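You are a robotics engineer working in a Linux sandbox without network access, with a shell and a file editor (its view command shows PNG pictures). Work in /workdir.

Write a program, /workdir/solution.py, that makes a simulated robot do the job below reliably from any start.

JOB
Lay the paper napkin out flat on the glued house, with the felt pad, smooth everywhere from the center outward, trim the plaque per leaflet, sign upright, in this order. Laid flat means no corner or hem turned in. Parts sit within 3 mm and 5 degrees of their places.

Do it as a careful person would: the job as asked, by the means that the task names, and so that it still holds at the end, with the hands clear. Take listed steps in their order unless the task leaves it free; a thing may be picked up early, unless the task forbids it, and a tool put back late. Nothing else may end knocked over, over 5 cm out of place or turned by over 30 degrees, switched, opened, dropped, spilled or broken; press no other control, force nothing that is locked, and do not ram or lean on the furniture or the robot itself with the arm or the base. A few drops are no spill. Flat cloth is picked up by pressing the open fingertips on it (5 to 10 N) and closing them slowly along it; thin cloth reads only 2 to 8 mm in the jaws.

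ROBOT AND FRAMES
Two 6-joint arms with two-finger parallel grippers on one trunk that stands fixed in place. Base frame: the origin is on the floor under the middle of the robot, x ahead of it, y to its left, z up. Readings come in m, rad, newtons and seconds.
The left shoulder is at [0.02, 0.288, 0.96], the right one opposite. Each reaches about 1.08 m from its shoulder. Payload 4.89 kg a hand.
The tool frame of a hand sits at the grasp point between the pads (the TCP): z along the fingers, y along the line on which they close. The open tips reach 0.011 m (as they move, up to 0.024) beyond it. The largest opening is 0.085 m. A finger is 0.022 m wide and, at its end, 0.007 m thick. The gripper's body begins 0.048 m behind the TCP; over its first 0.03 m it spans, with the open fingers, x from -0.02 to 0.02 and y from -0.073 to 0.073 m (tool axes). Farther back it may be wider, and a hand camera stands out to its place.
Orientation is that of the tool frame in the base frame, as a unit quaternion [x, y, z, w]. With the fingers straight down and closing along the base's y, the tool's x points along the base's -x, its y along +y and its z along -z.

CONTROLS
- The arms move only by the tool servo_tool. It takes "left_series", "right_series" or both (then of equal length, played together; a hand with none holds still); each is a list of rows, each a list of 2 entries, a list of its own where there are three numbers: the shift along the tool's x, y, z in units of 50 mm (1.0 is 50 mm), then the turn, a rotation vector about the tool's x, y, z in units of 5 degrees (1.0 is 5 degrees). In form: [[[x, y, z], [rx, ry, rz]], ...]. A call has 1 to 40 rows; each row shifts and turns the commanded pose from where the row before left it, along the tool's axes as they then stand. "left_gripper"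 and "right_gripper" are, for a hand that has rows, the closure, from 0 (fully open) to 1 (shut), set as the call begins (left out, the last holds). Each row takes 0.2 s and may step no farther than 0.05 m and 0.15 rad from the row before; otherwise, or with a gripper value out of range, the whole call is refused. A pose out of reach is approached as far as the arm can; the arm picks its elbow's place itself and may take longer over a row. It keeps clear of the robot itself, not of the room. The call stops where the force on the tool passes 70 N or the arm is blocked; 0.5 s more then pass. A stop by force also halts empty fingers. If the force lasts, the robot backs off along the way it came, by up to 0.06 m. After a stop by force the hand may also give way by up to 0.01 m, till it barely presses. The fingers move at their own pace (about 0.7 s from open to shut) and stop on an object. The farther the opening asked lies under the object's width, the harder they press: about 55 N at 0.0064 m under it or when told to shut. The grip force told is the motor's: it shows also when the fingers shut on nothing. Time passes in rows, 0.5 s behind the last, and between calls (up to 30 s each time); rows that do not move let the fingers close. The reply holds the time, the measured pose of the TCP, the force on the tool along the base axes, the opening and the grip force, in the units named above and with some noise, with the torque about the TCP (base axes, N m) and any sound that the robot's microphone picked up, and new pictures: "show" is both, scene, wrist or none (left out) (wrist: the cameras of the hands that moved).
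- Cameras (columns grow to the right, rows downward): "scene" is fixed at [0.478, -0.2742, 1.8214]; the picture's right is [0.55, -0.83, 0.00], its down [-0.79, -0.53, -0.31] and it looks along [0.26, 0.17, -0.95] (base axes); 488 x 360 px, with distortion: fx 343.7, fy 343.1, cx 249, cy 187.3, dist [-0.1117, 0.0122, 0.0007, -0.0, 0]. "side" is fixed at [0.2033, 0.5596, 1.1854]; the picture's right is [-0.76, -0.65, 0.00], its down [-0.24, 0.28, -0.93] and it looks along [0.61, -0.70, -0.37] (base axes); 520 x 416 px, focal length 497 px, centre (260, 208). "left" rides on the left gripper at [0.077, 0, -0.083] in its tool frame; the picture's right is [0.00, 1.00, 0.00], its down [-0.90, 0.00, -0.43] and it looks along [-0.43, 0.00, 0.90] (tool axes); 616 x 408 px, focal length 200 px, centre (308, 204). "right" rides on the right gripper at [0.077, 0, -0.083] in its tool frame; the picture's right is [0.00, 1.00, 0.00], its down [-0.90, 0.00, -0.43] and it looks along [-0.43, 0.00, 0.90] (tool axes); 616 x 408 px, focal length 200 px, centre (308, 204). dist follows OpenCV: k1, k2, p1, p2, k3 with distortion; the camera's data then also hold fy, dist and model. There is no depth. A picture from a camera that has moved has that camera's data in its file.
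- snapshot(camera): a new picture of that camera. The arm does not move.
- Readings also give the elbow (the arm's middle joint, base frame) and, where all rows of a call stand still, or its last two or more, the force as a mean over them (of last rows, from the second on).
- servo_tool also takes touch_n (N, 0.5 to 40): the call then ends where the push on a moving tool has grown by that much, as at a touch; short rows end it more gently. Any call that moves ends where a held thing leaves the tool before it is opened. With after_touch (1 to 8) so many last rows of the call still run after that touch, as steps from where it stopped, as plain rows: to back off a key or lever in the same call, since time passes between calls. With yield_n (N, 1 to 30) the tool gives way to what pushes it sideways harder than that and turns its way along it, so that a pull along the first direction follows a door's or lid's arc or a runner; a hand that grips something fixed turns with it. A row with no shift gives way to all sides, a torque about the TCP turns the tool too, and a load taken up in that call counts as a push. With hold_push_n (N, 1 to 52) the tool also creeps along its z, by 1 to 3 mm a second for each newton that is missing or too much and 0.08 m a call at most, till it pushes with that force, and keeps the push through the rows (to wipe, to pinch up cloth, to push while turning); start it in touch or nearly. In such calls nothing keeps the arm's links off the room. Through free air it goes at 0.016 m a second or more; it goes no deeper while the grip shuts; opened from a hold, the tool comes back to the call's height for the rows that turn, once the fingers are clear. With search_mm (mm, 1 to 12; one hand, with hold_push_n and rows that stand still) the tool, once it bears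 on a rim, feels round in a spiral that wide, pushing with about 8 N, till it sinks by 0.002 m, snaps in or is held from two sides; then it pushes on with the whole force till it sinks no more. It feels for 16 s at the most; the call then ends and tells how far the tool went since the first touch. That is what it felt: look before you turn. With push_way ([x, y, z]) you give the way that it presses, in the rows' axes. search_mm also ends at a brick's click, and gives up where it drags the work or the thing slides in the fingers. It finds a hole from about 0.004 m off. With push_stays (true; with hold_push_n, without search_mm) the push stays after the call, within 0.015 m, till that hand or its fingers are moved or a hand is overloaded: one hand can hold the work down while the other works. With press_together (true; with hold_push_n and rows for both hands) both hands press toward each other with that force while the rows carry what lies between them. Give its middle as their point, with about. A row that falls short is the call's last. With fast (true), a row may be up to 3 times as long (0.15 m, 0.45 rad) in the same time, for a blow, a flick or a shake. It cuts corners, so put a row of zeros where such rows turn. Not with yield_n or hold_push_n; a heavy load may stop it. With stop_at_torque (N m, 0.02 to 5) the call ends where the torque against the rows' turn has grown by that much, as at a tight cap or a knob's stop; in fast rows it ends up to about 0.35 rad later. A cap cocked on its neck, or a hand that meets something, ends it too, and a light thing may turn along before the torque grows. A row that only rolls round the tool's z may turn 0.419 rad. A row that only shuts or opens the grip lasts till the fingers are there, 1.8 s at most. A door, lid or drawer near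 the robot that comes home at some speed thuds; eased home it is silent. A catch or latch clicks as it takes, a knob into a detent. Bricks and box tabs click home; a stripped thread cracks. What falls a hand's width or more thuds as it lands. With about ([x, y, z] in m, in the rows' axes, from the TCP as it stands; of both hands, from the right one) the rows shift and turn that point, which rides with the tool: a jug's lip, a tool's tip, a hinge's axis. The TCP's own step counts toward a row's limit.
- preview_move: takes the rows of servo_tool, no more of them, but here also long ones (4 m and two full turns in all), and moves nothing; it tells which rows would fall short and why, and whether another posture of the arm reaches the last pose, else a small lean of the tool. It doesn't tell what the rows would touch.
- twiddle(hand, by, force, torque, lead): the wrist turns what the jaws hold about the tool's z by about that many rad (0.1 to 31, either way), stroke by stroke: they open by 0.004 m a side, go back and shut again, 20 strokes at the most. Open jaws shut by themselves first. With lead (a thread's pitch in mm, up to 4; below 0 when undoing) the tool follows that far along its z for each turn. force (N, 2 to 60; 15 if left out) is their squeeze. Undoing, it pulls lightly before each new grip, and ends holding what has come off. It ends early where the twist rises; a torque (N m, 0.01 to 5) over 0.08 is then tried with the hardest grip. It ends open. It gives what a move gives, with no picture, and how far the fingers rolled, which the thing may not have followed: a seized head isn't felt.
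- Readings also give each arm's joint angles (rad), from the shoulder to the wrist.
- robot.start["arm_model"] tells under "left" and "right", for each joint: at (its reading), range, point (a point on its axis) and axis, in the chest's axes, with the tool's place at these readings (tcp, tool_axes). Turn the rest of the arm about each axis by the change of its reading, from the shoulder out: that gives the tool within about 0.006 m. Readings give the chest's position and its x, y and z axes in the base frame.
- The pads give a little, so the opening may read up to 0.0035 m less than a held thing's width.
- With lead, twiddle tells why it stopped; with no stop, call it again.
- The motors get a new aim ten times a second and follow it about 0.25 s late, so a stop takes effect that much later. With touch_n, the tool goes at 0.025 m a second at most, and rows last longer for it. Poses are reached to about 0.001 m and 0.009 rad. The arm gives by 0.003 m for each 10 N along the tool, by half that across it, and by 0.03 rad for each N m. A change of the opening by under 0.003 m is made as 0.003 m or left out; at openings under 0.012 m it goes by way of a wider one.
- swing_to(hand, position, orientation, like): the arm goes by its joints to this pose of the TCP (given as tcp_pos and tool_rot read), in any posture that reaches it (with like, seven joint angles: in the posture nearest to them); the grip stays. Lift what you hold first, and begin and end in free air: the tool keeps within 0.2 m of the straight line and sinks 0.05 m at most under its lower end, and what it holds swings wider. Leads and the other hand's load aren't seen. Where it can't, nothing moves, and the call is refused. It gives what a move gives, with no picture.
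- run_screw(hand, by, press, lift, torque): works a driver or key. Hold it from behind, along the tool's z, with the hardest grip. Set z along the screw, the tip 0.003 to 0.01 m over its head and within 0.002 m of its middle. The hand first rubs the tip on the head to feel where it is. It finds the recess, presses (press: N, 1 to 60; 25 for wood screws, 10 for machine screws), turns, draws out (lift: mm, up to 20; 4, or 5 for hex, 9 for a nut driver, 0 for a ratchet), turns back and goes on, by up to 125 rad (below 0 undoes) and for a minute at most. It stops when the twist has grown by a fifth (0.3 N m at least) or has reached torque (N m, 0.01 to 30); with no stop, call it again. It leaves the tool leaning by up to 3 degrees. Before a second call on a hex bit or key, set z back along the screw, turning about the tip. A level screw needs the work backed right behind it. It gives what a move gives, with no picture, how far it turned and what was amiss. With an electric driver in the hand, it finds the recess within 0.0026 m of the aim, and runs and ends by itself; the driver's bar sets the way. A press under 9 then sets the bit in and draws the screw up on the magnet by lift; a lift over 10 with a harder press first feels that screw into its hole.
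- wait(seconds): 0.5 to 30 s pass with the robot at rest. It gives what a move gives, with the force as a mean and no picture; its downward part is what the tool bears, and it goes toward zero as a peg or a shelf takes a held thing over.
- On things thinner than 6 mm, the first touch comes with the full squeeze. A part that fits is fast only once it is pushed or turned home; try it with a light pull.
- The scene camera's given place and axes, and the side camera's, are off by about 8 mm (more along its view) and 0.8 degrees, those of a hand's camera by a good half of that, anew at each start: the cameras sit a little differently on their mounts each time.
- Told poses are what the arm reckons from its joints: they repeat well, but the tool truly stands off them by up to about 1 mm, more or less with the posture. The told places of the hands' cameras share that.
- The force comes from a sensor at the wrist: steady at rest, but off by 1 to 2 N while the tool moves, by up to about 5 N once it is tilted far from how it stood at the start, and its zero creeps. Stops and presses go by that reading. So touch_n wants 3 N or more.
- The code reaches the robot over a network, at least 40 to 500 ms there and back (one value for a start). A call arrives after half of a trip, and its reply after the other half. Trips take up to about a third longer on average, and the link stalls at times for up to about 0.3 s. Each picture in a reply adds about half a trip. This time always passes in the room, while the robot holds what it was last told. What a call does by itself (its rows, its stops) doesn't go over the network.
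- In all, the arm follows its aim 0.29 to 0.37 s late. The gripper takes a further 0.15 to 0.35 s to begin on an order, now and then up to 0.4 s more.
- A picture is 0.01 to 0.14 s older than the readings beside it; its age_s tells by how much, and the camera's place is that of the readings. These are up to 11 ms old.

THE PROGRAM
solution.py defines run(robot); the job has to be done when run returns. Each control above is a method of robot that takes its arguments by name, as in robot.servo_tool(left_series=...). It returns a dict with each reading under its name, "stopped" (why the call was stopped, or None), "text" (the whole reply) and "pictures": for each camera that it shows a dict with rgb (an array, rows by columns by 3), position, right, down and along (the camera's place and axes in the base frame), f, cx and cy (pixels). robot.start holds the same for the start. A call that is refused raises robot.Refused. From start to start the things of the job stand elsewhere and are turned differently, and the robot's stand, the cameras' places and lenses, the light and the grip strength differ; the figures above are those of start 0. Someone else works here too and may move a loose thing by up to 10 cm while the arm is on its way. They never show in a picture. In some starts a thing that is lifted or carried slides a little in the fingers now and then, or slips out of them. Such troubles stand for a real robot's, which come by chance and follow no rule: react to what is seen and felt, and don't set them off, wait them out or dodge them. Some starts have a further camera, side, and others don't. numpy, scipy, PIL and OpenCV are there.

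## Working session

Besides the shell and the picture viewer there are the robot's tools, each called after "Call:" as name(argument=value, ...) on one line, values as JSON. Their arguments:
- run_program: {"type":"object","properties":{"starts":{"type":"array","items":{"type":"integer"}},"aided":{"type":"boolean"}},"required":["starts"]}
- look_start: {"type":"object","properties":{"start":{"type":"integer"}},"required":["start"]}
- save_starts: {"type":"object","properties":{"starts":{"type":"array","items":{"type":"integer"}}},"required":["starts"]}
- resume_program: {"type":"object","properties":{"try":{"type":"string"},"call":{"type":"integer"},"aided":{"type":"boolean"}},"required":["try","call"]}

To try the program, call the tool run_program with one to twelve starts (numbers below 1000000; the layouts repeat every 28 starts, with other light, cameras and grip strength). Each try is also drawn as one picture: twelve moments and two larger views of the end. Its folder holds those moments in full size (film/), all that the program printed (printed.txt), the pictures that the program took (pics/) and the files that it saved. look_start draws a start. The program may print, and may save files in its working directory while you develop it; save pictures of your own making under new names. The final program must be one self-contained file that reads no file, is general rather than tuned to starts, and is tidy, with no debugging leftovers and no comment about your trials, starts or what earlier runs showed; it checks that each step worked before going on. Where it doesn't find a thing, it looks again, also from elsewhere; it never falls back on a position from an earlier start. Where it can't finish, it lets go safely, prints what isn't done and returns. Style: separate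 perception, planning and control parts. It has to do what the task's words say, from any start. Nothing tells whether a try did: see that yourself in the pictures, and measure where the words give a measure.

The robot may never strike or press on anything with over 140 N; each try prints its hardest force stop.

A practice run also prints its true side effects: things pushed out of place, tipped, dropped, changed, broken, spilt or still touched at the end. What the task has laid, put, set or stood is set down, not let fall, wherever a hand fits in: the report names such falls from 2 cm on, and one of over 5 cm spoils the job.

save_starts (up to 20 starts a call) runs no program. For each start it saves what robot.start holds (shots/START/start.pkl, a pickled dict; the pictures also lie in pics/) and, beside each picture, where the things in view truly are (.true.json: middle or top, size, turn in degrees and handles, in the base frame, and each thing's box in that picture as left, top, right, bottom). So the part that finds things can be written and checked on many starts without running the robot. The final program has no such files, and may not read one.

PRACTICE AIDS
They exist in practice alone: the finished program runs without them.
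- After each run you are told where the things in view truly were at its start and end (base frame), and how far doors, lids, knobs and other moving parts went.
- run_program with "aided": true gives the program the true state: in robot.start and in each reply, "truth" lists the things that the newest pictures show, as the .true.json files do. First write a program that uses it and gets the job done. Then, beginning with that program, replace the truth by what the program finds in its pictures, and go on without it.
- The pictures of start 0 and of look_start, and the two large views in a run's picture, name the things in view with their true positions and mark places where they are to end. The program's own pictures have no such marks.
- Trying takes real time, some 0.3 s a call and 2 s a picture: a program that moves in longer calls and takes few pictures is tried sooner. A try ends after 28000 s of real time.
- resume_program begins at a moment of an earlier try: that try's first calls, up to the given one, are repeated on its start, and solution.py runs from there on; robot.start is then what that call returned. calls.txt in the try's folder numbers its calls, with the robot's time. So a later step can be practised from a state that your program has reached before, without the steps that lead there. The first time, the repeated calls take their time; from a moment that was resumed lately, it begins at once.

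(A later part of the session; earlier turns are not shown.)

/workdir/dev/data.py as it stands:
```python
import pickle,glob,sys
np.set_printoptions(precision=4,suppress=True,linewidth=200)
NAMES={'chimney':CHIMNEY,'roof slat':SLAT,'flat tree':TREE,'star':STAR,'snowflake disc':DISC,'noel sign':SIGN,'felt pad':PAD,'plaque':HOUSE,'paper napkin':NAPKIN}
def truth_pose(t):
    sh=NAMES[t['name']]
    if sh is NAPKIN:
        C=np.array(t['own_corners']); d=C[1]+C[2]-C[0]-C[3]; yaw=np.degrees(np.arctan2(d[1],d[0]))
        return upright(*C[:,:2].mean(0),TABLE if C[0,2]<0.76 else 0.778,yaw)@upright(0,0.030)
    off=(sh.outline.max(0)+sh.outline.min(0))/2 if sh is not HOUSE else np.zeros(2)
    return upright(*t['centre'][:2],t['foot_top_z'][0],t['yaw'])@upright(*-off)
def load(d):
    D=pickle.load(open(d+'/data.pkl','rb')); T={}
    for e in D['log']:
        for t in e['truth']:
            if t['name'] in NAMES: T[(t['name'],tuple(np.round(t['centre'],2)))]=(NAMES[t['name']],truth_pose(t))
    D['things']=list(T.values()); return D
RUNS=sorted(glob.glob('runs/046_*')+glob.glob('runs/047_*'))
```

```bash
cd /workdir; cat src/f_arm.py src/g_work.py
```

```text
# ======================================================================================
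# Control
# ======================================================================================

ROW_TIME = 0.2
STILL = [[0, 0, 0], [0, 0, 0]]


class Link:
    """The robot and its newest readings."""

    def __init__(self, robot):
        self.robot = robot
        self.readings = dict(robot.start)

    def servo(self, **arguments):
        try:
            reply = self.robot.servo_tool(**arguments)
        except self.robot.Refused as refusal:
            raise Trouble(f"a move was refused: {refusal}") from refusal
        self.readings.update(reply)
        return reply["stopped"] or ""


class Arm:
    """Moves one hand and takes pictures with its camera."""

    def __init__(self, link, side):
        start = link.robot.start
        self.link, self.side = link, side
        self.kinematics = Kinematics(start["arm_model"][side], np.array(start["chest position"]))
        self.eye = Eye(inverse(self.pose) @ camera_pose(start["pictures"][side]))
        self.grasp = None

    def reading(self, name):
        return self.link.readings[f"{self.side}_{name}"]

    @property
    def pose(self):
        rotation = Rotation.from_quat(self.reading("tool_rot")).as_matrix()
        return pose_of(self.reading("tcp_pos"), rotation)

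    @property
    def opening(self):
        return self.reading("width")

    @property
    def squeeze(self):
        return self.reading("finger_force")

    @property
    def holds(self):
        """Whether the fingers still press on something as wide as what they took."""
        width = self.grasp.width
        if self.grasp.light:
            return self.squeeze > 0.8 or self.opening > width - 0.25 * MM
        return max(width - 6 * MM, 0.8 * MM) < self.opening < width + 6 * MM

    @property
    def holds_lightly(self):
        return self.opening < self.grasp.width + 0.8 * MM and self.squeeze < 9

    @property
    def load(self):
        """What is in the hand, as a list of (shape, pose)."""
        return [(self.grasp.thing.shape, self.pose @ inverse(self.grasp.tool))] if self.grasp else []

    def look(self):
        picture = self.link.robot.snapshot(camera=self.side)["pictures"][self.side]
        return View(picture, self.eye, self.opening)

    def rows_to(self, goal, speed):
        start = self.pose
        for count in itertools.count(int(distance(start, goal) / speed / ROW_TIME) + 1):
            poses = [self.kinematics.between(start, goal, k / count) for k in range(1, count + 1)]
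            steps = [inverse(a) @ b for a, b in zip([start, *poses], poses)]
            if max(np.linalg.norm(turn_of(step)) for step in steps) < min(0.14, 0.06 + 0.6 * speed):
                return [[list(step[:3, 3] / 0.05), list(np.degrees(turn_of(step)) / 5)] for step in steps]

    def play(self, rows, opening=None, **options):
        """Runs the rows and tells whether they ended at a touch."""
        if opening is not None:
            options[self.side + "_gripper"] = float(np.clip(1 - opening / FULL_OPENING, 0, 1))
        for first in range(0, len(rows), 40):
            stopped = self.link.servo(**{self.side + "_series": rows[first:first + 40]}, **options)
            if self.grasp and not self.holds:
                raise Slipped(f"the {self.grasp.thing.shape.name} slipped from the {self.side} hand")
            if "left the tool" in stopped:
                return False
            if stopped and not {"touch_n", "search_mm"} & set(options):
                raise Trouble(f"the {self.side} arm was stopped: {stopped}")
            if stopped:
                return True
        return False

    def move(self, goal, speed=0.2, opening=None, within=3 * MM):
        """Goes straight to a pose, and corrects what is left of the way if that is too much."""
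        for attempt in range(3):
            there = distance(self.pose, goal) < within and angle_between(self.pose, goal) < 500 * within
            if there and (attempt or opening is None):
                return
            self.play(self.rows_to(goal, speed) + [STILL], opening)
        if distance(self.pose, goal) > 10 * MM:
            raise Trouble(f"the {self.side} arm doesn't get where it is sent")

    def rise(self, height, speed=0.08):
        self.move(raised(self.pose, height), speed)

    def set_opening(self, opening):
        """Opens or shuts the fingers; they are told again if they were halted on their way."""
        for _ in range(4):
            self.play([STILL] * 5, opening)
            if not self.link.readings["stopped"]:
                break

    def close_gently(self, width):
        """Shuts the fingers on a thing of that width with about 2 N; tells whether that worked."""
        asked = width - 0.8 * MM
        for _ in range(6):
            self.set_opening(asked)
            note("gentle", "%.2f" % (asked / MM), self.opening, self.squeeze)
            if self.opening > width + 1 * MM:
                break
            if 1.0 < self.squeeze < 3.2:
                return True
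            asked += 0.08 * MM * np.sign(self.squeeze - 2.0)
            self.set_opening(asked + 6 * MM)
        return False

    def feel_to(self, goal, force, speed=0.01):
        """Goes slowly toward a pose and tells whether something was touched on the way."""
        return self.play(self.rows_to(goal, speed), touch_n=force)

    def press(self, force, seconds, **options):
        """Presses straight down."""
        self.press_along(force, [STILL] * round(seconds / ROW_TIME), **options)

    def press_along(self, force, rows, **options):
        self.play(rows, hold_push_n=force, push_way=list(-self.pose[2, :3]), **options)


SWEEP = (("left", 0.62, 0.42, 8), ("right", 0.62, -0.12, 8), ("right", 0.76, -0.30, -8),
         ("right", 0.62, -0.48, 8), ("left", 0.76, 0.24, -8), ("left", 0.62, 0.06, 8))
ROUND_VIEWS = ((0.26, 0, 10), (0.20, -90, -5), (0.17, 0, 0), (0.20, 75, 15), (0.24, 170, -15))
AWKWARD = 3.5  # the cost of a grasp from which a stopover is thought of


class Hands:
    """Finds things on the table, takes them and puts them down."""

    def __init__(self, robot):
        link = Link(robot)
        self.arms = {side: Arm(link, side) for side in HANDS}
        self.bench = self.planner = None

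    # ---- Getting about

    def travel(self, arm, goal, opening=None, speed=0.2):
        widest = max(arm.opening, opening or 0)
        for pose in self.planner.route(arm.side, arm.pose, goal, widest, arm.grasp):
            upward = np.linalg.norm((pose - arm.pose)[:2, 3]) < 3 * MM
            arm.move(pose, min(speed, 0.1) if upward else speed, None if upward else opening)
        if opening is not None and abs(arm.opening - opening) > 3 * MM:
            arm.set_opening(opening)

    def park(self, side):
        if distance(self.arms[side].pose, PARKED[side]) > 0.02:
            self.travel(self.arms[side], PARKED[side])

    def alone(self, side):
        """The arm of a side, with the other one out of its way."""
        self.park(other_hand(side))
        return self.arms[side]

    # ---- Looking

    def sweep(self, attempt):
        """Views of the whole table from high above it, from other places at each attempt."""
        views = []
        for side, x, y, lean in SWEEP:
            position = np.array([x, y, 1.13]) + attempt * np.array([-0.02, 0.05 * (-1) ** attempt, 0])
            self.arms[side].move(camera_at(position, 0, lean), opening=FULL_OPENING)
            views.append(self.arms[side].look())
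        return views

    def survey(self):
        """Finds the plaque, learns from it how the cameras sit, and then finds everything else."""
        views, plaque = [], None
        kinematics = {side: arm.kinematics for side, arm in self.arms.items()}
        for attempt in range(3):
            views += self.sweep(attempt)
            plaque = plaque or self.measure_plaque(views)
            found = find_things(views, plaque["left"]) if plaque else []
            if len(found) == len(LOOSE):
                known = [(BOARD, plaque["left"]), (HOUSE, plaque["left"]), *found]
                self.bench = Bench(plaque, [Thing(*item) for item in found],
                                   *survey_clutter(views, known, plaque["left"]))
                self.planner = Planner(self.bench, kinematics)
                note([(t.shape.name[:4], truth_error(t.shape, t.pose)) for t in self.bench.loose])
                return
        raise Trouble(f"{'not all of the kit' if plaque else 'no plaque'} was found")

    def measure_plaque(self, views):
        """The plaque's pose as each hand measures it, or None."""
        own = {side: [view for view in views if view.eye is arm.eye] for side, arm in self.arms.items()}
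        for side, arm in self.arms.items():
            arm.eye.wood, arm.eye.error = table_tint(own[side]), np.eye(4)
        for house in sightings(HOUSE, views, WORKTOP, count=2):
            fits = {side: self.calibrate(self.arms[side], house.pose, own[side]) for side in HANDS}
            if all(fit.support > FOUND for fit in fits.values()):
                return {side: fit.pose for side, fit in fits.items()}
        return None

    def calibrate(self, arm, plaque, far_views):
        """Looks at the plaque from all round, and fits both its pose and that of the camera."""
        views, arm.eye.error = [], np.eye(4)
        other = self.arms[other_hand(arm.side)]
        if abs(other.pose[1, 3]) < 0.4:
            other.move(PARKED[other.side])
        for height, yaw, lean in ROUND_VIEWS:
            yaw *= -1 if arm.side == "left" else 1
            pose = viewpoint(arm.kinematics, plaque[:3, 3] + HOUSE_TOP * UP, height, yaw, lean)
            if pose is not None:
                arm.move(pose)
                views.append(arm.look())
        house, board = (HOUSE, np.eye(4)), (BOARD, np.eye(4))
        fit = fit_pose([house], plaque, views, searches=(16, 8, 4, 2), calibrate=True)
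        fit = fit_pose([house, board], fit.pose, views + far_views, searches=(4, 2, 2), calibrate=True)
        note("calib", arm.side, "%.2f" % fit.support, truth_error(HOUSE, fit.pose))
        return fit

    def look_on(self, point, height, side=None):
        """An arm and its view from above a point; the nearer arm unless one is asked for."""
        side = side or HANDS[int(point[1] < 0.04)]
        for side in (side, other_hand(side)):
            pose = viewpoint(self.arms[side].kinematics, point, height)
            if pose is not None:
                arm = self.alone(side)
                self.travel(arm, pose, None if arm.grasp else FULL_OPENING)
                return arm, arm.look()
        raise Trouble("a spot is out of sight")

    def locate(self, thing, side=None):
        """Measures from near by where a thing lies, and gives that view. If need be it is sought."""
        for attempt in range(5):
            expected = thing.pose
            view = self.look_on(expected[:3, 3], 0.20 + 0.02 * attempt, side)[1]
            pose = find_again(thing.shape, [view], Area.around(expected[:3, 3], 0.16, 2 * MM),
                              self.bench.solids(but=thing))
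            if pose is None:
                self.search(thing, attempt)
                side = None
                continue
            pose = nearest_turned([pose @ turn for turn in thing.shape.turns], expected)
            thing.pose = read_marking(thing.shape, pose, view)
            if distance(thing.pose, expected) < 40 * MM:
                return view
        raise Trouble(f"the {thing.shape.name} was not found")

    def search(self, thing, attempt):
        """Looks all over the table for a thing that isn't where it was thought to be."""
        for side in HANDS:
            self.park(side)
        pose = find_again(thing.shape, self.sweep(attempt % 3), WORKTOP, self.bench.solids())
        if pose is not None:
            thing.pose = pose

    def still_there(self, arm, thing):
        """Whether the hand's camera shows the thing where it was. If so, it is measured anew."""
        view = arm.look()
        fit = fit_pose([(thing.shape, np.eye(4))], thing.pose, [view], searches=(10, 5, 2, 2))
        note("there", thing.shape.name, "%.2f" % fit.support, brief(inverse(thing.pose) @ fit.pose), truth_error(thing.shape, fit.pose))
        if fit.support < FOUND or distance(fit.pose, thing.pose) > 6 * MM:
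            return False
        thing.pose = read_marking(DISC, fit.pose, view) if thing.shape is DISC else fit.pose
        return True

    def follow_plaque(self, side=None, height=0.21):
        """Measures the plaque anew from above it, for it slides easily. Gives its pose and the view."""
        for higher in (0, 0.03, -0.02, 0.06):
            top = self.bench.plaque["left"][:3, 3] + HOUSE_TOP * UP
            arm, view = self.look_on(top, height + higher, side)
            expected = self.bench.plaque[arm.side]
            fit = find_plaque(self.bench.assembly, expected, view, arm.load)
            note("follow", arm.side, "%.2f" % fit.support, brief(inverse(expected) @ fit.pose), truth_error(HOUSE, fit.pose), napkin_truth())
            if fit.support > FOUND:
                self.bench.move_plaque(arm.side, fit.pose)
                if distance(fit.pose, expected) < 50 * MM:
                    return fit.pose, view
        raise Trouble("the plaque was lost from sight")

    # ---- Taking and putting down

    def persist(self, step, *arguments):
        """Does a step, and takes it up again when a thing slips."""
        for _ in range(5):
            try:
                return step(*arguments)
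            except Slipped as mishap:
                print(f"{mishap}; trying again")
                note("SLIP", mishap)
                self.mind_losses()
        raise Trouble("things keep slipping")

    def mind_losses(self):
        """Notes where a thing has fallen from a hand, and brings that hand clear of it."""
        for arm in self.arms.values():
            if arm.grasp and not arm.holds:
                pose = arm.load[0][1]
                arm.grasp.thing.pose = upright(*pose[:2, 3], self.bench.floor_at(pose[:3, 3]), yaw_of(pose))
                self.let_go(arm, arm.grasp)

    def fetch(self, thing, aims):
        """The arm that has a thing in a grasp that suits one of the aims, after stopovers if need be."""
        for _ in range(7):
            for arm in self.arms.values():
                if arm.grasp and self.planner.best_aim(arm.grasp, aims)[0] < AWKWARD:
                    return arm
                if arm.grasp:
                    self.set_down(arm, self.planner.stopovers(thing, aims))
            grasp = self.planner.transfer(thing, aims)[1]
            self.locate(thing, grasp and grasp.side)
            cost, direct = self.planner.transfer(thing, aims)
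            stopovers = self.planner.stopovers(thing, aims) if cost > AWKWARD else []
            grasp = self.planner.transfer(thing, stopovers, limit=cost - 2.5)[1] or direct
            if not grasp:
                raise Trouble(f"there is no way to take the {thing.shape.name}")
            note("fetch", thing.shape.name, grasp.side, grasp.grip, "lean %.0f cost %.1f" % (np.degrees(np.arcsin(-grasp.tool[2, 0])), cost), "" if grasp is direct else "via")
            if self.take(grasp) and grasp is direct:
                return self.arms[grasp.side]
        raise Trouble(f"the {thing.shape.name} could not be taken")

    def take(self, grasp):
        """Takes a thing and lifts it a little. False if it has moved or wasn't caught."""
        arm, thing = self.alone(grasp.side), grasp.thing
        above = thing.shape.height - grasp.grip.tips * MM + 12 * MM
        self.travel(arm, raised(thing.pose @ grasp.tool, above), grasp.opening, 0.15)
        if self.still_there(arm, thing):
            arm.move(raised(thing.pose @ grasp.tool, above - 6 * MM), 0.03)
            down = not arm.feel_to(thing.pose @ grasp.tool, 6, 0.025)
            if down and self.still_there(arm, thing) and self.grip(arm, grasp):
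                if thing.origin is None:
                    thing.origin = thing.pose
                arm.rise(15 * MM, 0.05)
                self.check_hold(arm)
                return True
        self.let_go(arm, grasp)
        return False

    def grip(self, arm, grasp):
        """Shuts the fingers. In a light grasp they then have to come to rest on the pad's rim."""
        if not grasp.light:
            arm.set_opening(0)
        elif arm.close_gently(grasp.width):
            grasp.width = arm.opening
            arm.press(3, 1.6)
        else:
            return False
        note("grip", arm.opening, arm.squeeze, feel(arm, grasp.thing.pose @ grasp.tool))
        grasp.tool = inverse(grasp.thing.pose) @ arm.pose
        arm.grasp = grasp
        return arm.holds and (arm.holds_lightly or not grasp.light)

    def check_hold(self, arm, view=None):
        """Measures how the thing sits in the fingers, from a new view unless one is given."""
        view, grasp = view or arm.look(), arm.grasp
        alike = [(shape, pose) for shape, pose in self.bench.solids(arm.side, but=grasp.thing)
                 if shape is grasp.thing.shape]
        fit = fit_held(grasp.thing.shape, view.tool @ inverse(grasp.tool), view, alike)
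        note("  true", truth_error(grasp.thing.shape, fit.pose))
        if fit.support > FOUND:
            grasp.tool = inverse(fit.pose) @ view.tool

    def let_go(self, arm, grasp):
        arm.grasp = None
        arm.set_opening(min(grasp.opening, max(arm.opening, grasp.width) + 7 * MM))
        arm.rise(HOVER)

    def set_down(self, arm, aims):
        """Sets the thing in hand on the table, at the aim that suits its grasp best."""
        grasp = arm.grasp
        cost, aim = self.planner.best_aim(grasp, aims)
        if cost == np.inf:
            raise Trouble(f"there is nowhere to put the {grasp.thing.shape.name}")
        self.travel(arm, raised(aim.pose @ grasp.tool, 15 * MM), speed=0.12)
        self.check_hold(arm)
        arm.move(raised(aim.pose @ grasp.tool, 6 * MM), 0.04)
        arm.feel_to(raised(aim.pose @ grasp.tool, -10 * MM), 4)
        grasp.thing.pose = aim.pose
        self.let_go(arm, grasp)

    def withdraw(self):
        """Lowers whatever is still held till it rests, lets it go, and brings both hands clear."""
        for arm in self.arms.values() if self.planner else ():
            grasp = arm.grasp
            with suppress(Trouble):
                if grasp and grasp.thing.shape is not NAPKIN:
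                    self.set_down(arm, self.planner.resting_places(grasp.thing))
            with suppress(Trouble):
                if arm.grasp:
                    arm.grasp = None
                    arm.feel_to(raised(arm.pose, TABLE - arm.pose[2, 3]), 4, 0.025)
                    self.let_go(arm, grasp)
            with suppress(Trouble):
                self.park(arm.side)
```

```bash
cd /workdir; cat src/h_paper.py src/i_trim.py src/j_run.py; cat dev/debug.py dev/mk.sh dev/mkt.sh
```

```text
PAT = 5.5  # N, on the pad as it pats
RUB = 4    # N, on the pad as it strokes
HOLD = 6   # N, on the fingers that hold the napkin meanwhile


class Paperer:
    """Lays the napkin on the house and smooths it."""

    def __init__(self, hands):
        self.hands, self.bench, self.planner = hands, hands.bench, hands.planner
        self.plan = Smoothing(self.bench, self.planner.kinematics)
        (self.napkin,), (self.pad,) = self.bench.things(NAPKIN), self.bench.things(PAD)
        self.print = None
        self.lies = np.eye(4)  # the napkin's pose on the house
        self.flat = False

    def lies_within(self, offset, turn):
        """Whether the napkin is flat, and its centre and its turn are that near to the house's."""
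        centre = upright(*self.plan.CENTRE)
        return (self.flat and distance(self.lies @ centre, centre) < offset
                and abs(yaw_of(self.lies)) < turn)

    def inspect(self, side=None):
        """Measures how the napkin lies on the house, from a second place if it looks creased."""
        for height in (0.21, 0.24):
            plaque, view = self.hands.follow_plaque(side, height)
            top = raised(plaque, HOUSE_TOP)
            fit = self.print.find(view, top)
            self.napkin.pose, self.lies = fit.pose, inverse(top) @ fit.pose
            self.flat = fit.support > 0.5 and self.print.flaw(view, fit.pose) < 0.7
            note("PRINT", "%.2f flaw %.2f" % (fit.support, self.print.flaw(view, fit.pose)), brief(self.lies))
            if self.flat:
                break
        return fit.support > 0.35

    # ---- Laying

    def lay(self):
        """Lays the napkin, and lays it anew if it comes to lie askew or creased."""
        for _ in range(4):
            self.draw_in()
            side = self.hands.persist(self.spread)
            self.bench.loose.remove(self.napkin)
            if not self.inspect(side):
                self.bench.loose.append(self.napkin)
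            elif self.lies_within(15 * MM, 12):
                self.draw_in()
                self.true_up(side)
                if self.lies_within(8 * MM, 8):
                    return
        raise Trouble("the napkin doesn't come to lie flat on the house")

    def draw_in(self):
        """Draws the plaque a little nearer if upright hands don't reach all of the house."""
        for _ in range(3):
            shift = self.planner.plaque_shift()
            if shift is None:
                return
            side, touching = self.planner.pull(shift)
            arm, clear = self.hands.alone(side), -12 * MM * unit(shift)
            self.hands.travel(arm, raised(shifted(touching, clear), HOVER), opening=0.0)
            if not arm.feel_to(shifted(touching, clear), 4, 0.025):
                arm.feel_to(shifted(touching, shift), 25, 0.015)
                note("draw", shift / MM, feel(arm, shifted(touching, shift)))
                arm.move(shifted(arm.pose, clear / 2), 0.03)
            arm.rise(HOVER)
            self.hands.follow_plaque(side)

    def spread(self):
        """Lifts the napkin by its tip and draws it over the house. Gives the side that did it."""
        grasp, (lifted, *way) = self.pick_up()
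        arm = self.hands.arms[grasp.side]
        for pose, speed in zip((lifted, *way[:-1]), (0.1, 0.1, 0.05, 0.05)):
            arm.move(pose, speed)
        arm.move(way[-1], 0.05, within=0.7 * MM)
        arm.feel_to(raised(way[-1], -18 * MM), 3)
        arm.press(4, 0.6)
        arm.grasp = None
        for opening in (GATHER / 2, GATHER):
            arm.press(4, 0.6, opening=opening)
        arm.rise(HOVER, 0.05)
        return arm.side

    def pick_up(self):
        """Pinches the napkin, wherever it lies. Gives the grasp and the way onto the house."""
        for _ in range(5):
            on_table = self.napkin in self.bench.loose
            if on_table:
                view = self.hands.locate(self.napkin, "left")
                self.print = self.print or Print(view, self.napkin.pose)
            grasp, way = self.planner.pinch(self.napkin)
            if self.pinch(self.hands.alone(grasp.side), grasp, on_table):
                if not on_table:
                    self.bench.loose.append(self.napkin)
                return grasp, way
        raise Trouble("the napkin could not be picked up")

    def pinch(self, arm, grasp, on_table):
        """Gathers a fold of the napkin between the fingertips; tells whether they have it."""
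        self.hands.travel(arm, raised(self.napkin.pose @ grasp.tool, 45 * MM), GATHER, 0.15)
        for height in (9 * MM, 6 * MM):
            if on_table and not self.hands.still_there(arm, self.napkin):
                arm.rise(HOVER)
                return False
            arm.move(raised(self.napkin.pose @ grasp.tool, height), 0.05, within=0.7 * MM)
        arm.feel_to(raised(self.napkin.pose @ grasp.tool, -10 * MM), 3)
        arm.press(5, 1.2)
        for opening in (GATHER * 2 / 3, GATHER / 3, 0):
            arm.press(5, 0.6, opening=opening)
        arm.grasp = grasp
        note("pinch", arm.side, arm.opening, feel(arm, self.napkin.pose @ grasp.tool))
        if not arm.holds:
            self.hands.let_go(arm, grasp)
        return arm.grasp is not None

    def true_up(self, side):
        """Slides the napkin with two fingertips if it is plainly off the house."""
        for _ in range(3):
            if self.lies_within(6 * MM, 6) or not self.flat:
                return
            arm, plaque, end = self.hands.alone(side), self.bench.plaque[side], self.plan.nudging(side)
            start = plaque @ self.lies @ inverse(plaque) @ end
            self.lay_fingers(arm, start)
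            arm.press(RUB, 0.8)
            arm.press_along(RUB, arm.rows_to(end @ inverse(start) @ arm.pose, 0.004) + [STILL] * 2)
            note("shift", feel(arm, end))
            arm.rise(HOVER, 0.05)
            self.inspect(side)

    def lay_fingers(self, arm, pose):
        """Sets the spread fingertips on the napkin."""
        self.hands.travel(arm, raised(pose, HOVER), SPREAD, 0.15)
        arm.move(raised(pose, 7 * MM), 0.05, within=1 * MM)
        if not arm.feel_to(raised(pose, -10 * MM), 3):
            raise Trouble("the fingers don't meet the house")

    # ---- Smoothing

    def smooth(self):
        """Pats the napkin down, rubs each half from the centre outward, and puts the pad back."""
        for side in HANDS:
            self.hands.persist(self.smooth_half, side, self.plan.dabs(side), self.plan.strokes(side))
        self.hands.persist(self.put_pad_back)
        self.inspect("left")
        if not self.lies_within(10 * MM, 10):
            print("The napkin doesn't look quite flat and in place after smoothing.")

    def smooth_half(self, side, dabs, strokes):
        """One hand's turn with the pad. Spots are struck off the two lists as they are done."""
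        arm = self.hands.fetch(self.pad, self.plan.aims(side))
        self.bring_over(arm)
        self.pat(arm, dabs)
        self.rub(arm, strokes)
        note("half", peek(1))

    def put_pad_back(self):
        aims = [Aim(self.pad.origin)]
        self.hands.set_down(self.hands.fetch(self.pad, aims), aims)

    def hand_at(self, arm, spot):
        """The pose of the hand when the pad in it rests on a spot of the house."""
        pad = self.plan.pad_at(arm.side, spot)
        return nearest_turned([pad @ turn @ arm.grasp.tool for turn in PAD.turns],
                              pose_of(rotation=hand_down(0)))

    def bring_over(self, arm):
        self.hands.travel(arm, raised(self.hand_at(arm, self.plan.CENTRE), HOVER), speed=0.12)
        self.hands.check_hold(arm)

    def touch_down(self, arm, pose, hop, force):
        """Comes down on the napkin from a little above, and makes sure that the pad isn't wedged."""
        arm.move(raised(pose, hop), 0.1)
        arm.move(raised(pose, 3 * MM), 0.05)
        arm.press(force, 1.4)
        if not arm.holds_lightly:
            arm.grasp.light = False
            arm.rise(hop)
            raise Slipped("the felt pad has jammed in the fingers")

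    def pat(self, arm, spots):
        while spots:
            self.touch_down(arm, self.hand_at(arm, spots[0]), 20 * MM, PAT)
            note("dab", spots[0] / MM, feel(arm, self.hand_at(arm, spots[0])), arm.squeeze, peek(len(spots) % 5 == 1))
            spots.pop(0)
            arm.rise(20 * MM)

    def rub(self, arm, ends):
        """Strokes from the centre to each end while the other hand keeps the napkin from sliding."""
        holder = self.hands.arms[other_hand(arm.side)]
        aside = raised(self.hand_at(arm, self.plan.CENTRE + 0.07 * self.plan.toward(arm.side)), HOVER)
        arm.move(aside, 0.1)
        try:
            self.lay_fingers(holder, self.plan.holding(holder.side))
            holder.press(HOLD, 1.0, push_stays=True)
            while ends:
                self.stroke(arm, ends[0])
                note("stroke", ends[0] / MM, np.array(holder.reading("ft_force")), peek(len(ends) % 2))
                ends.pop(0)
            arm.move(aside, 0.1)
        finally:
            holder.rise(HOVER, 0.05)
            self.hands.park(holder.side)

    def stroke(self, arm, end):
        for _ in range(3):
            start, finish = self.hand_at(arm, self.plan.CENTRE), self.hand_at(arm, end)
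            self.touch_down(arm, start, 15 * MM, RUB)
            goal = shifted(arm.pose, (finish - arm.pose)[:3, 3] * (1 - UP))
            arm.press_along(RUB, arm.rows_to(goal, 0.022))
            short = distance(arm.pose, goal)
            note("   ", feel(arm, finish), arm.squeeze)
            arm.rise(15 * MM)
            if short < 8 * MM:
                return
        raise Trouble("a stroke of the pad doesn't get to the rim")


class Trimmer:
    """Pushes the trimmings onto their pegs."""

    def __init__(self, hands):
        self.hands, self.bench, self.planner = hands, hands.bench, hands.planner

    def aims(self, shape, place, side="left"):
        return aims_at(shape, self.bench.plaque[side] @ place)

    def fit(self, shape, place):
        """Puts the handiest part of a shape in a place, and looks whether it sits there."""
        aims = self.aims(shape, place)
        thing = min(self.bench.things(shape), key=lambda thing: self.planner.transfer(thing, aims)[0])
        for _ in range(3):
            side = self.hands.persist(self.push_on, thing, place)
            if side and self.sits(shape, place, side):
                self.bench.loose.remove(thing)
                self.bench.fitted.append((shape, place))
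                return
        raise Trouble(f"the {shape.name} doesn't go into its place")

    def sits(self, shape, place, side):
        """Whether a part is seen in its place, from one height or another."""
        for height in (0.21, 0.17):
            plaque, view = self.hands.follow_plaque(side, height)
            fit = fit_pose([(shape, np.eye(4))], plaque @ place, [view], searches=(6, 4, 2, 2))
            pose = read_marking(SIGN, fit.pose, view) if shape is SIGN else fit.pose
            note("FITTED", shape.name, "%.2f" % fit.support, brief(inverse(plaque @ place) @ pose), truth_place(shape, place))
            if (fit.support > FOUND and distance(pose, plaque @ place) < 3 * MM
                    and angle_between(pose, plaque @ place) < 5):
                return True
        return False

    def push_on(self, thing, place):
        """Gives the side of the hand that got the part home; else it is laid aside for a new grasp."""
        arm = self.hands.fetch(thing, self.aims(thing.shape, place))
        for _ in range(2):
            if self.insert(arm, place):
                thing.pose = self.bench.plaque[arm.side] @ place
                self.hands.let_go(arm, arm.grasp)
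                return arm.side
            arm.rise(HOVER, 0.04)
            self.hands.check_hold(arm, self.hands.follow_plaque(arm.side)[1])
        self.hands.set_down(arm, self.planner.stopovers(thing, self.aims(thing.shape, place)))
        return None

    def seat(self, arm, place, planned):
        """The pose of the hand when the part in it is in a place, turned about as planned."""
        aims = self.aims(arm.grasp.thing.shape, place, arm.side)
        return nearest_turned([aim.pose for aim in aims], planned) @ arm.grasp.tool

    def approach(self, arm, place):
        """Brings the part in hand over its place. Gives the hand's poses at the place and beside it."""
        shape = arm.grasp.thing.shape
        beside = self.planner.way_in(shape, place) @ place
        for _ in range(3):
            cost, aim = self.planner.best_aim(arm.grasp, self.aims(shape, place, arm.side))
            if cost == np.inf:
                return None
            self.hands.travel(arm, raised(self.seat(arm, beside, aim.pose), HOVER), speed=0.12)
            view, plaque = arm.look(), self.bench.plaque[arm.side]
            self.hands.check_hold(arm, view)
            fit = fit_pose(self.bench.assembly, plaque, [view], searches=(8, 4, 2, 2), blockers=arm.load)
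            note("near", "%.2f" % fit.support, brief(inverse(plaque) @ fit.pose))
            if fit.support > 0.3 and distance(fit.pose, plaque) < 4 * MM:
                break
            self.hands.follow_plaque(arm.side)
        return self.seat(arm, place, aim.pose), self.seat(arm, beside, aim.pose)

    def insert(self, arm, place):
        """Lowers the part in hand onto its pegs and presses it home; tells whether it went."""
        poses = self.approach(arm, place)
        if not poses:
            return False
        seat, beside = poses
        arm.move(raised(beside, HOVER - 4 * MM), 0.03, within=1 * MM)
        if arm.feel_to(raised(beside, 17 * MM), 4, 0.012):
            note("bump", feel(arm, seat))
            return False
        arm.move(raised(seat, 16 * MM), 0.02, within=0.5 * MM)
        arm.feel_to(seat, 4)
        note("touch", feel(arm, seat))
        for search, slack in (({}, 3 * MM), ({"search_mm": 4}, 5.5 * MM)):
            arm.press(12, 1.6, **search)
            note("press", search, feel(arm, seat))
            if arm.pose[2, 3] < seat[2, 3] + slack:
                arm.press(3, 1.0)
                return True
        return False


def run(robot):
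    """Does the steps of the job in their order, and tells which are left if one of them fails."""
    hands = Hands(robot)
    left = ["laying the napkin", "smoothing it", *(f"fitting the {shape.name}" for shape, _ in PLACES)]
    try:
        hands.survey()
        paperer, trimmer = Paperer(hands), Trimmer(hands)
        steps = [paperer.lay, paperer.smooth, *(partial(trimmer.fit, *place) for place in PLACES)]
        for step in steps:
            step()
            left.pop(0)
    except Trouble as trouble:
        print(f"Stopped: {trouble}. Not done: {', '.join(left)}.")
        note("TROUBLE", trouble)
    else:
        print("The napkin is laid and smoothed, and the plaque is trimmed.")
    hands.withdraw()
import pickle
np.set_printoptions(precision=1,suppress=True,linewidth=200)
SPY=[0]; TRUTH={}; LOG=[]; CLOCK=[0]; NOTES=open('notes.txt','w')
NAMES={'chimney':CHIMNEY,'roof slat':SLAT,'flat tree':TREE,'star':STAR,'snowflake disc':DISC,'noel sign':SIGN,'felt pad':PAD,'plaque':HOUSE,'paper napkin':NAPKIN}
def note(*a): print('%4.0f p%d'%(CLOCK[0],len(LOG)),*a,file=NOTES,flush=True)
def brief(d): return '(%.1f %.1f %.1f | %.1f %.1f %.1f)'%(*d[:3,3]*1e3,*np.degrees(turn_of(d)))
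def truth_pose(t):
    sh=NAMES[t['name']]
    if sh is NAPKIN:
        C=np.array(t['own_corners']); d=C[1]+C[2]-C[0]-C[3]; yaw=np.degrees(np.arctan2(d[1],d[0]))
        return upright(*C[:,:2].mean(0),C[:,2].min(),yaw)@upright(0,0.030)
    off=(sh.outline.max(0)+sh.outline.min(0))/2 if sh is not HOUSE else np.zeros(2)
    return upright(*t['centre'][:2],t['foot_top_z'][0],t['yaw'])@upright(*-off)
def truth_error(shape,pose):
    T=[t for t in TRUTH.get('now',[]) if NAMES.get(t['name']) is shape]
    if not T: return ''
    t=min(T,key=lambda t:distance(truth_pose(t),pose)); d=inverse(truth_pose(t))@pose; per=360/shape.symmetry
    return '[%.1f %.1f %.1f yaw%.1f tilt%s]'%(*(pose-truth_pose(t))[:3,3]*1e3,(yaw_of(d)+per/2)%per-per/2,t.get('tilt'))
def truth_place(shape,place):
    return truth_error(shape,truth_pose(TRUTH['plaque'])@place) if 'plaque' in TRUTH else ''
def napkin_truth():
    T=[t for t in TRUTH.get('now',[]) if t['name']=='paper napkin']
    if not T or 'plaque' not in TRUTH: return ''
    t=T[0]; P=truth_pose(TRUTH['plaque']); Q=transform(inverse(P),t['own_corners'])*1e3; d=inverse(P)@truth_pose(t)
    return 'nap d%s rot%.0f L%s z%s top%.0f open%s'%(d[:2,3]*1e3,yaw_of(d),np.round(np.linalg.norm(Q-np.roll(Q,-1,0),axis=1)-108).astype(int),np.round(Q[:,2]-38).astype(int),t['top_z']*1e3-778,t['lies_open'])
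def feel(arm,seat):
    r=arm.link.readings; snd=[l for l in r['text'].split('\n') if 'sound' in l or 'click' in l or 'heard' in l]
    return '%s rot%.1f F%s %s'%((arm.pose-seat)[:3,3]*1e3,angle_between(arm.pose,seat),np.array(arm.reading('ft_force')),snd or '')
class Spy:
    def __init__(s,r): SPY[0]=s; s.r=r; s.start=r.start; s.Refused=r.Refused; s.see(r.start)
    def see(s,r):
        if r.get('truth'):
            TRUTH['now']=r['truth']
            for t in r['truth']:
                if t['name']=='plaque': TRUTH['plaque']=t
        CLOCK[0]=r.get('clock',CLOCK[0]); return r
    def snapshot(s,**k): return s.see(s.r.snapshot(**k))
    def servo_tool(s,**k):
        r=s.see(s.r.servo_tool(**k))
        if r['stopped'] and 'as much as' not in r['stopped']: note('STOP',r['stopped'])
        if 'thud' in r['text']: note('THUD')
        return r
_look=Arm.look
def look(self):
    v=_look(self); LOG.append(dict(side=self.side,rgb=cv2.imencode('.png',v.rgb.astype(np.uint8))[1],told=v.told,f=v.focal,c=v.centre,opening=v.opening,truth=(TRUTH.get('now') or [])+[TRUTH['plaque']]*('plaque' in TRUTH),eye=self.eye.__dict__,
        held=self.grasp and (self.grasp.thing.shape.name,self.grasp.tool.copy()))); return v
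Arm.look=look
_run=run
def run(robot):
    try: _run(Spy(robot))
    finally: pickle.dump(LOG,open('log.pkl','wb'))
def peek(do):
    if not do: return ''
    for cam in ('scene','left','right'):
        SPY[0].snapshot(camera=cam); s=napkin_truth()
        if s: return s
    return ''
#!/bin/bash
# mk.sh [MAIN] : development build
cd /workdir && cat src/[a-y]_*.py $1 dev/debug.py > solution.py && python3 -c "import solution" && echo built
#!/bin/bash
cd /workdir && cat src/[a-i]_*.py dev/model.py dev/x_true.py "$@" dev/debug.py > solution.py && python3 -c "import solution" && echo built; date
```

```bash
cd /workdir; cat dev/x_1.py dev/x_util.py dev/x_true.py; cat dev/t9.py | head -70; ls runs | tail -30 | tr '\n' ' '
```

```text
def run(robot):
    global GATHER,PINCH
    V=int(robot.start['pictures']['left']['rgb'].astype(int).sum())%3
    H=TrueHands(robot); p=TruePaperer(H); p.draw_in(); note('V',V)
    if V==1: GATHER=32*MM; PINCH=Grip(0,60,90,1.6,0)
    if V==2:
        arm=H.alone('left'); K=arm.kinematics; H.locate(p.napkin); N=p.napkin.pose; C=upright(0,-12*MM)
        a=N@C@on_fingertips(np.zeros(3),90,0,50*MM); goal=shifted(pose_of((N@C)[:3,3],H.bench.plaque['left'][:3,:3]),[0,.012,0])
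        opts=[(x@upright(yaw=t)@on_fingertips(np.zeros(3),90,0,50*MM) for x in(N@C,goal)) for t in(0,90,180,270)]; opts=[tuple(o) for o in opts] if False else [tuple(x@upright(yaw=t)@on_fingertips(np.zeros(3),90,0,50*MM) for x in(N@C,goal)) for t in(0,180)]
        a,b=min(opts,key=lambda o:max(abs(K.roll(o[0])),abs(K.roll(o[1])))+abs(K.roll(o[0])-K.roll(o[1])))
        H.travel(arm,raised(a,HOVER),50*MM,.15); arm.move(raised(a,7*MM),.05,within=1*MM); arm.feel_to(raised(a,-.01),3); arm.press(3,1.0); s=arm.pose; b=b@inverse(a)@s
        for k in range(1,5):
            e=K.between(s,b,k/4); c=arm.pose; poses=[K.between(c,e,j/16) for j in range(1,17)]
            arm.press_along(3,[[list(d[:3,3]/.05*[1,1,0]),list(np.degrees(turn_of(d))/5)] for d in(inverse(x)@y for x,y in zip([c,*poses],poses))]); note('V turn',nap())
        arm.rise(HOVER,.05); note('V up',nap()); arm.look()
    grasp,(lifted,*way)=p.pick_up(); arm=H.arms[grasp.side]; K=arm.kinematics
    arm.move(lifted,.1); note('V lift',corners(H,arm)); arm.look()
    if V==0:
        tips=tip_reach(GATHER)*UP; y0=yaw_of(arm.pose)+180; y0=(y0+180)%360-180; y1=y0+(K.roll(pose_of(arm.pose[:3,3],way[0][:3,:3]))-K.roll(arm.pose))*(-1 if False else 1)
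        def at(yaw,lean): ax=hand_down(yaw,lean); return pose_of(np.array([.62,.25,.95])-ax@tips,ax)
        sg=1 if angle_between(at(y1,0),way[0])<angle_between(at(2*y0-y1,0),way[0]) else -1
        if abs(K.roll(at((y0+y1)/2,0))-(K.roll(arm.pose)+K.roll(way[0]))/2)>60: y1=2*y0-y1
        def go(seq):
            poses=[at(*q) for q in seq]; arm.play([[list(d[:3,3]/.05),list(np.degrees(turn_of(d))/5)] for d in(inverse(a)@b for a,b in zip([arm.pose,*poses],poses))]+[STILL])
        arm.move(at(y0,0),.1); go([(y0,l) for l in np.linspace(0,45,13)[1:]]); note('V leant',corners(H,arm))
        go([(y,45) for y in np.linspace(y0,y1,41)[1:]]); note('V spun %.0f'%K.roll(arm.pose),corners(H,arm))
        go([(y1,l) for l in np.linspace(45,0,13)[1:]]); note('V back',corners(H,arm))
    arm.move(way[0],.1); note('V way0',corners(H,arm)); arm.look()
    for q in way[1:-1]: arm.move(q,.05); arm.look()
    arm.move(way[-1],.05,within=.7*MM); arm.feel_to(raised(way[-1],-18*MM),3); arm.press(4,.6); arm.grasp=None
    for o in(GATHER/2,GATHER): arm.press(4,.6,opening=o)
    arm.rise(HOVER,.05); H.bench.loose.remove(p.napkin); note('V laid',nap()); p.photo()
def corners(H,arm=None):
    for cam in('scene','left','right'):
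        T=[t for t in ROBOT.snapshot(camera=cam).get('truth',[]) if t['name']=='paper napkin']
        if T and arm:
            P=arm.pose; F=upright(*P[:3,3],yaw_of(P)+90)
            return np.round(transform(inverse(F),T[0]['own_corners'])*1e3).astype(int).tolist()
        if T: return T[0]['top_z']*1e3-778
def slow(arm,goal,n):
    s=arm.pose; poses=[arm.kinematics.between(s,goal,k/n) for k in range(1,n+1)]
    arm.play([[list(d[:3,3]/.05),list(np.degrees(turn_of(d))/5)] for d in(inverse(a)@b for a,b in zip([s,*poses],poses))]+[STILL])
# truth-driven stand-ins for the perception, for experiments that may be resumed
def true_all(robot):
    seen={}
    for cam in('scene',):
        for k,t in enumerate(robot.snapshot(camera=cam).get('truth',[])):
            if t['name'] in NAMES: seen.setdefault(t['name'],[]).append(t)
    return seen
def nap(hands=None):
    ROBOT.snapshot(camera='scene'); s=napkin_truth()[4:]
    if not s: ROBOT.snapshot(camera='left'); s=napkin_truth()[4:]
    if not s: ROBOT.snapshot(camera='right'); s=napkin_truth()[4:]
    return s
def true_now(shape,near):
    for cam in('scene','left','right'):
        T=[truth_pose(t) for t in ROBOT.snapshot(camera=cam).get('truth',[]) if NAMES.get(t['name']) is shape]
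        if T: return min(T,key=lambda p:distance(p,near))
    return near
class TrueHands(Hands):
    def __init__(s,robot):
        global ROBOT; ROBOT=robot
        st=dict(robot.start); st.update(robot.servo_tool(left_series=[STILL]) if 'left_tcp_pos' not in st else {})
        st.setdefault('arm_model',MODEL); st.setdefault('chest position',CHEST)
        st['pictures']={h:robot.snapshot(camera=h)['pictures'][h] for h in HANDS}; robot.start=st
        Hands.__init__(s,robot)
        for a in s.arms.values(): a.eye.wood=np.array([0.28,0.45])
        seen=true_all(robot); P=truth_pose(seen['plaque'][0])
        loose=[Thing(NAMES[n],truth_pose(t)) for n in seen if n!='plaque' for t in seen[n]]
        inland=Area((0.62,-0.4),(0.9,0.4),0.005).points.reshape(-1,2)
        s.bench=Bench({h:P for h in HANDS},loose,np.array([[2.,2.,0.8]]),inland)
        s.planner=Planner(s.bench,{h:a.kinematics for h,a in s.arms.items()})
    def locate(s,thing,side=None):
        p=true_now(thing.shape,thing.pose); thing.pose=nearest_turned([p@t for t in thing.shape.turns],thing.pose)
        if thing.shape is NAPKIN: thing.pose[2,3]=s.bench.floor_at(p[:3,3])
    def still_there(s,arm,thing): s.locate(thing); return True
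    def check_hold(s,arm,view=None): pass
    def follow_plaque(s,side=None,height=.21):
        P=true_now(HOUSE,s.bench.plaque['left']); s.bench.plaque={h:P for h in HANDS}; return P,None
class TruePaperer(Paperer):
    def __init__(s,hands):
        Paperer.__init__(s,hands); s.print=True
        if s.napkin.pose[2,3]>TABLE+.02: s.bench.loose.remove(s.napkin)
    def inspect(s,side=None):
        P=s.hands.follow_plaque()[0]; s.hands.locate(s.napkin); s.lies=inverse(raised(P,HOUSE_TOP))@s.napkin.pose; s.flat=True
        note('inspect',nap()); return True
    def photo(s,side='left'):
        s.hands.look_on(s.bench.plaque['left'][:3,3]+HOUSE_TOP*UP,0.16,side); note('photo',nap())
def pad_in_hand(H,p,side='left'):
    arm=H.arms[side]; T=true_now(PAD,arm.pose); T=nearest_turned([T@t for t in PAD.turns],arm.pose@inverse(on_fingertips(5.1*MM*UP,0,0,28*MM)))
    tool=on_fingertips(5.1*MM*UP,0,0,28*MM); guess=arm.pose@inverse(tool); d=(T-guess)[:3,3]*(1-UP)
    tool=inverse(shifted(guess,d))@arm.pose; note('pad off',d/MM,arm.opening,arm.squeeze)
    arm.grasp=Grasp(side,p.pad,GRIPS[PAD][0],tool,0.028,0.048,light=True); return arm
exec(open('dev/t7.py').read().split("if __name__")[0])
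for k in range(28):
    t=time.time(); B,T=bench_of(k); pl=Planner(B,K); N=Thing(NAPKIN,truth_pose(T['paper napkin'])); B.loose.append(N); out=''
    for phase in (0,1):
      for _ in range(3):
        s=pl.plaque_shift()
        if s is None: break
        side,p=pl.pull(s); B.move_plaque('left',shifted(B.plaque['left'],s)); P=B.plaque['left']
        g=[(outline_distance(BOARD.outline,transform(inverse(P)@t.pose,t.shape.top)[:,:2]).min()*1e3,t.shape.name[:4]) for t in B.loose]
        out+='shift %d %d (%d) %s lean%.0f gap %.0f %s '%(*np.round(s[:2]*1e3),np.linalg.norm(B.drawn)*1e3,side[0],180-tilt_of(p),*min(g))
      if not phase: g,d=pl.pinch(N); out+='pinch %s %.0f '%(g.side[0],g.cost); B.loose.remove(N)
    sm=Smoothing(B,K); pad=[t for t in B.loose if t.shape is PAD][0]; home=pad.pose
    cut=max(np.linalg.norm(np.array(sm.rim(h))-sm.strokes(h),axis=1).max() for h in HANDS)*1e3
    L=sm.aims('left'); c,g=pl.transfer(pad,L); out+=' n%d/%d/%d cut%.0f L %.1f'%(len(sm.dabs('left')),len(sm.strokes('left')),len(sm.strokes('right')),cut,c)
    R=sm.aims('right'); st=pl.stopovers(pad,R); c,a=pl.best_aim(g,st); out+=' put %.1f'%c; pad.pose=a.pose
    c,g=pl.transfer(pad,R); H=[Aim(home)]; out+=' R %.1f home %.1f'%(c,pl.best_aim(g,H)[0]); c,a=pl.best_aim(g,pl.stopovers(pad,H)); out+=' via %.1f'%c
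    print(k,out,all(K[h].reaches(sm.holding(h)) for h in HANDS),'%.0fs'%(time.time()-t))
075_start99 076_start99 077_start0 077_start10 077_start13 077_start15 077_start2 077_start21 077_start35 077_start37 077_start38 077_start49 077_start7 077_start9 078_start10 078_start105 078_start2 078_start21 078_start37 078_start38 078_start49 078_start86 078_start9 078_start94 079_start10 079_start105 079_start21 079_start38 079_start49 079_start86 
```

```bash
cd /workdir; cat dev/lib.py dev/n.sh dev/show.py dev/z.py dev/ed.py; ls; ls dev
```

```text
import glob as _g
exec(''.join(open(f).read() for f in sorted(_g.glob('/workdir/src/[a-e]_*.py')))+open('/workdir/dev/data.py').read())
import time
def mkviews(D):
    eyes={}; V=[]
    for e in D['log']:
        h=e['side']
        if h not in eyes: eyes[h]=Eye(inverse(e['tool'])@camera_pose(e['picture']))
        v=View(e['picture'],eyes[h],e['opening']); v.tag=e['tag']; v.side=h; V.append(v)
    for h in eyes: eyes[h].wood=table_tint([v for v in V if v.side==h and v.tag=='survey'])
    return eyes,V
def err(shape,p,T):
    d=inverse(T)@p; per=360/shape.symmetry
    return d[:2,3]*1e3,(yaw_of(d)+per/2)%per-per/2
def calibrated(D,show=False):
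    eyes,V=mkviews(D); P={}; I=np.eye(4)
    f=sightings(HOUSE,[v for v in V if v.tag=='survey'],WORKTOP,count=2)[0]
    for h in HANDS:
        g=fit_pose([(HOUSE,I)],f.pose,[v for v in V if v.side==h and v.tag=='calib'],searches=(16,8,4,2),calibrate=True)
        g=fit_pose([(HOUSE,I),(BOARD,I)],g.pose,[v for v in V if v.side==h and v.tag in('calib','survey')],searches=(4,2,2),calibrate=True)
        P[h]=g.pose; T=[T for s,T in D['things'] if s is HOUSE][0]
        if show: print(h,eyes[h].wood.round(2),'%.2f %.2f'%(f.support,g.support),'cam',(eyes[h].error[:3,3]*1e3).round(1),np.degrees(turn_of(eyes[h].error)).round(2),'house',np.round(g.pose[:2,3]*1e3-T[:2,3]*1e3,1),'%.2f'%err(HOUSE,g.pose,T)[1])
    return eyes,V,P
def cached(d):
    import os
    if not os.path.exists(d+'/cal.pkl'):
        D=load(d); eyes,V,P=calibrated(D); pickle.dump(({h:eyes[h].error for h in eyes},P),open(d+'/cal.pkl','wb'))
    D=load(d); eyes,V=mkviews(D); E,P=pickle.load(open(d+'/cal.pkl','rb'))
    for h in eyes: eyes[h].error=E[h]
    return D,eyes,V,P
def overlay(v,things,s=2,mask=True):
    im=cv2.resize(v.rgb[...,::-1].astype(np.uint8),None,fx=s,fy=s,interpolation=cv2.INTER_CUBIC); cl=v.clear()
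    if mask:
        c,_=cv2.findContours(cv2.resize(v.clear(0),None,fx=s,fy=s,interpolation=cv2.INTER_NEAREST),cv2.RETR_LIST,cv2.CHAIN_APPROX_NONE); cv2.drawContours(im,c,-1,(0,255,255),1)
    for sh,T in things:
        for p in contour(sh,T,v,cl)[1]: cv2.circle(im,tuple(np.round((p*s-0.5)*16).astype(int)),12,(255,0,255),-1,shift=4)
    return im
def sheet(ims,cols,name='v/a.png'):
    H=max(i.shape[0] for i in ims); W=max(i.shape[1] for i in ims); M=np.zeros((-(-len(ims)//cols)*H,cols*W,3),np.uint8)
    for k,i in enumerate(ims): M[k//cols*H:k//cols*H+i.shape[0],k%cols*W:k%cols*W+i.shape[1]]=i if i.ndim==3 else i[...,None]
    cv2.imwrite('/workdir/'+name,M)
SHAPES={s.name:s for s in NAMES.values()}
def logviews(d):
    V=[]
    for e in pickle.load(open(glob.glob('/workdir/runs/'+d)[0]+'/log.pkl','rb')):
        v=View.__new__(View); t=e['told']
        View.__init__(v,dict(rgb=cv2.imdecode(e['rgb'],1),position=t[:3,3],right=t[:3,0],down=t[:3,1],along=t[:3,2],f=e['f'],cx=e['c'][0],cy=e['c'][1]),Eye(**e['eye']),e['opening'])
        v.side=e['side']; v.truth=e['truth']; v.held=e['held']; V.append(v)
    return V
#!/bin/bash
# n.sh RUNGLOB PATTERN : compact notes
for d in /workdir/runs/$1; do echo "== $(basename $d)"; grep -E "$2" $d/notes.txt | sed -E 's/follow (l|r)[a-z]+ ([0-9.]+) \([^)]*\) \[[^]]*\]/\1 \2/; s/ 0\.0 \| -?0\.0 -?0\.0//; s/  +/ /g; s/\[ /[/g' | cut -c1-${3:-140}; done
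exec(open('/workdir/dev/lib.py').read())
V=logviews(sys.argv[1]); ims=[]
for p in map(int,sys.argv[3:]):
    v=V[p-1]; th=[(SHAPES[v.held[0]],v.tool@inverse(v.held[1]))] if v.held else []
    im=overlay(v,th,1,False); cv2.putText(im,'p%d'%p,(5,20),0,0.6,(0,255,0),2); ims.append(im)
sheet(ims,int(sys.argv[2]))
exec(open('/workdir/dev/lib.py').read())
ims=[]
for a in sys.argv[2:]:
    run,p,x,y,w,h=a.split(','); x,y,w,h=map(int,(x,y,w,h))
    V=logviews(run); im=V[int(p)-1].rgb[y:y+h,x:x+w,::-1]; im=(255*(im/255)**.6).astype(np.uint8); s=450/w
    ims.append(cv2.resize(im,None,fx=s,fy=s,interpolation=cv2.INTER_CUBIC))
sheet(ims,int(sys.argv[1]))
def sub(f,a,b,n=1):
    f='/workdir/src/'+f; s=open(f).read(); assert s.count(a)>=1,(f,a); open(f,'w').write(s.replace(a,b) if n==0 else s.replace(a,b,n))
def cut(f,a,b,new=''):
    f='/workdir/src/'+f; s=open(f).read(); i=s.index(a); j=s.index(b,i+1) if b else len(s); open(f,'w').write(s[:i]+new+s[j:])
dev
exp
notes.txt
pics
runs
shots
solution.py
src
src_old_0255
src_old_0310
src_old_0700
start0
tools
v
collect.py
crop.py
data.py
debug.py
ed.py
lib.py
mk.sh
mkt.sh
mkx.sh
model.py
n.sh
nap.py
run_paper.py
run_parts.py
show.py
side.py
starts.py
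t1.py
t10.py
t11.py
t12.py
t13.py
t14.py
t2.py
t20.py
t3.py
t4.py
t5.py
t6.py
t7.py
t8.py
t9.py
t_col.py
t_kin.py
x_1.py
x_base.py
x_dab.py
x_dab2.py
x_drag.py
x_grip.py
x_lay.py
x_pad.py
x_path.py
x_relay.py
x_rub.py
x_seat.py
x_spread.py
x_tilt.py
x_true.py
x_util.py
z.py
zoom.py
```

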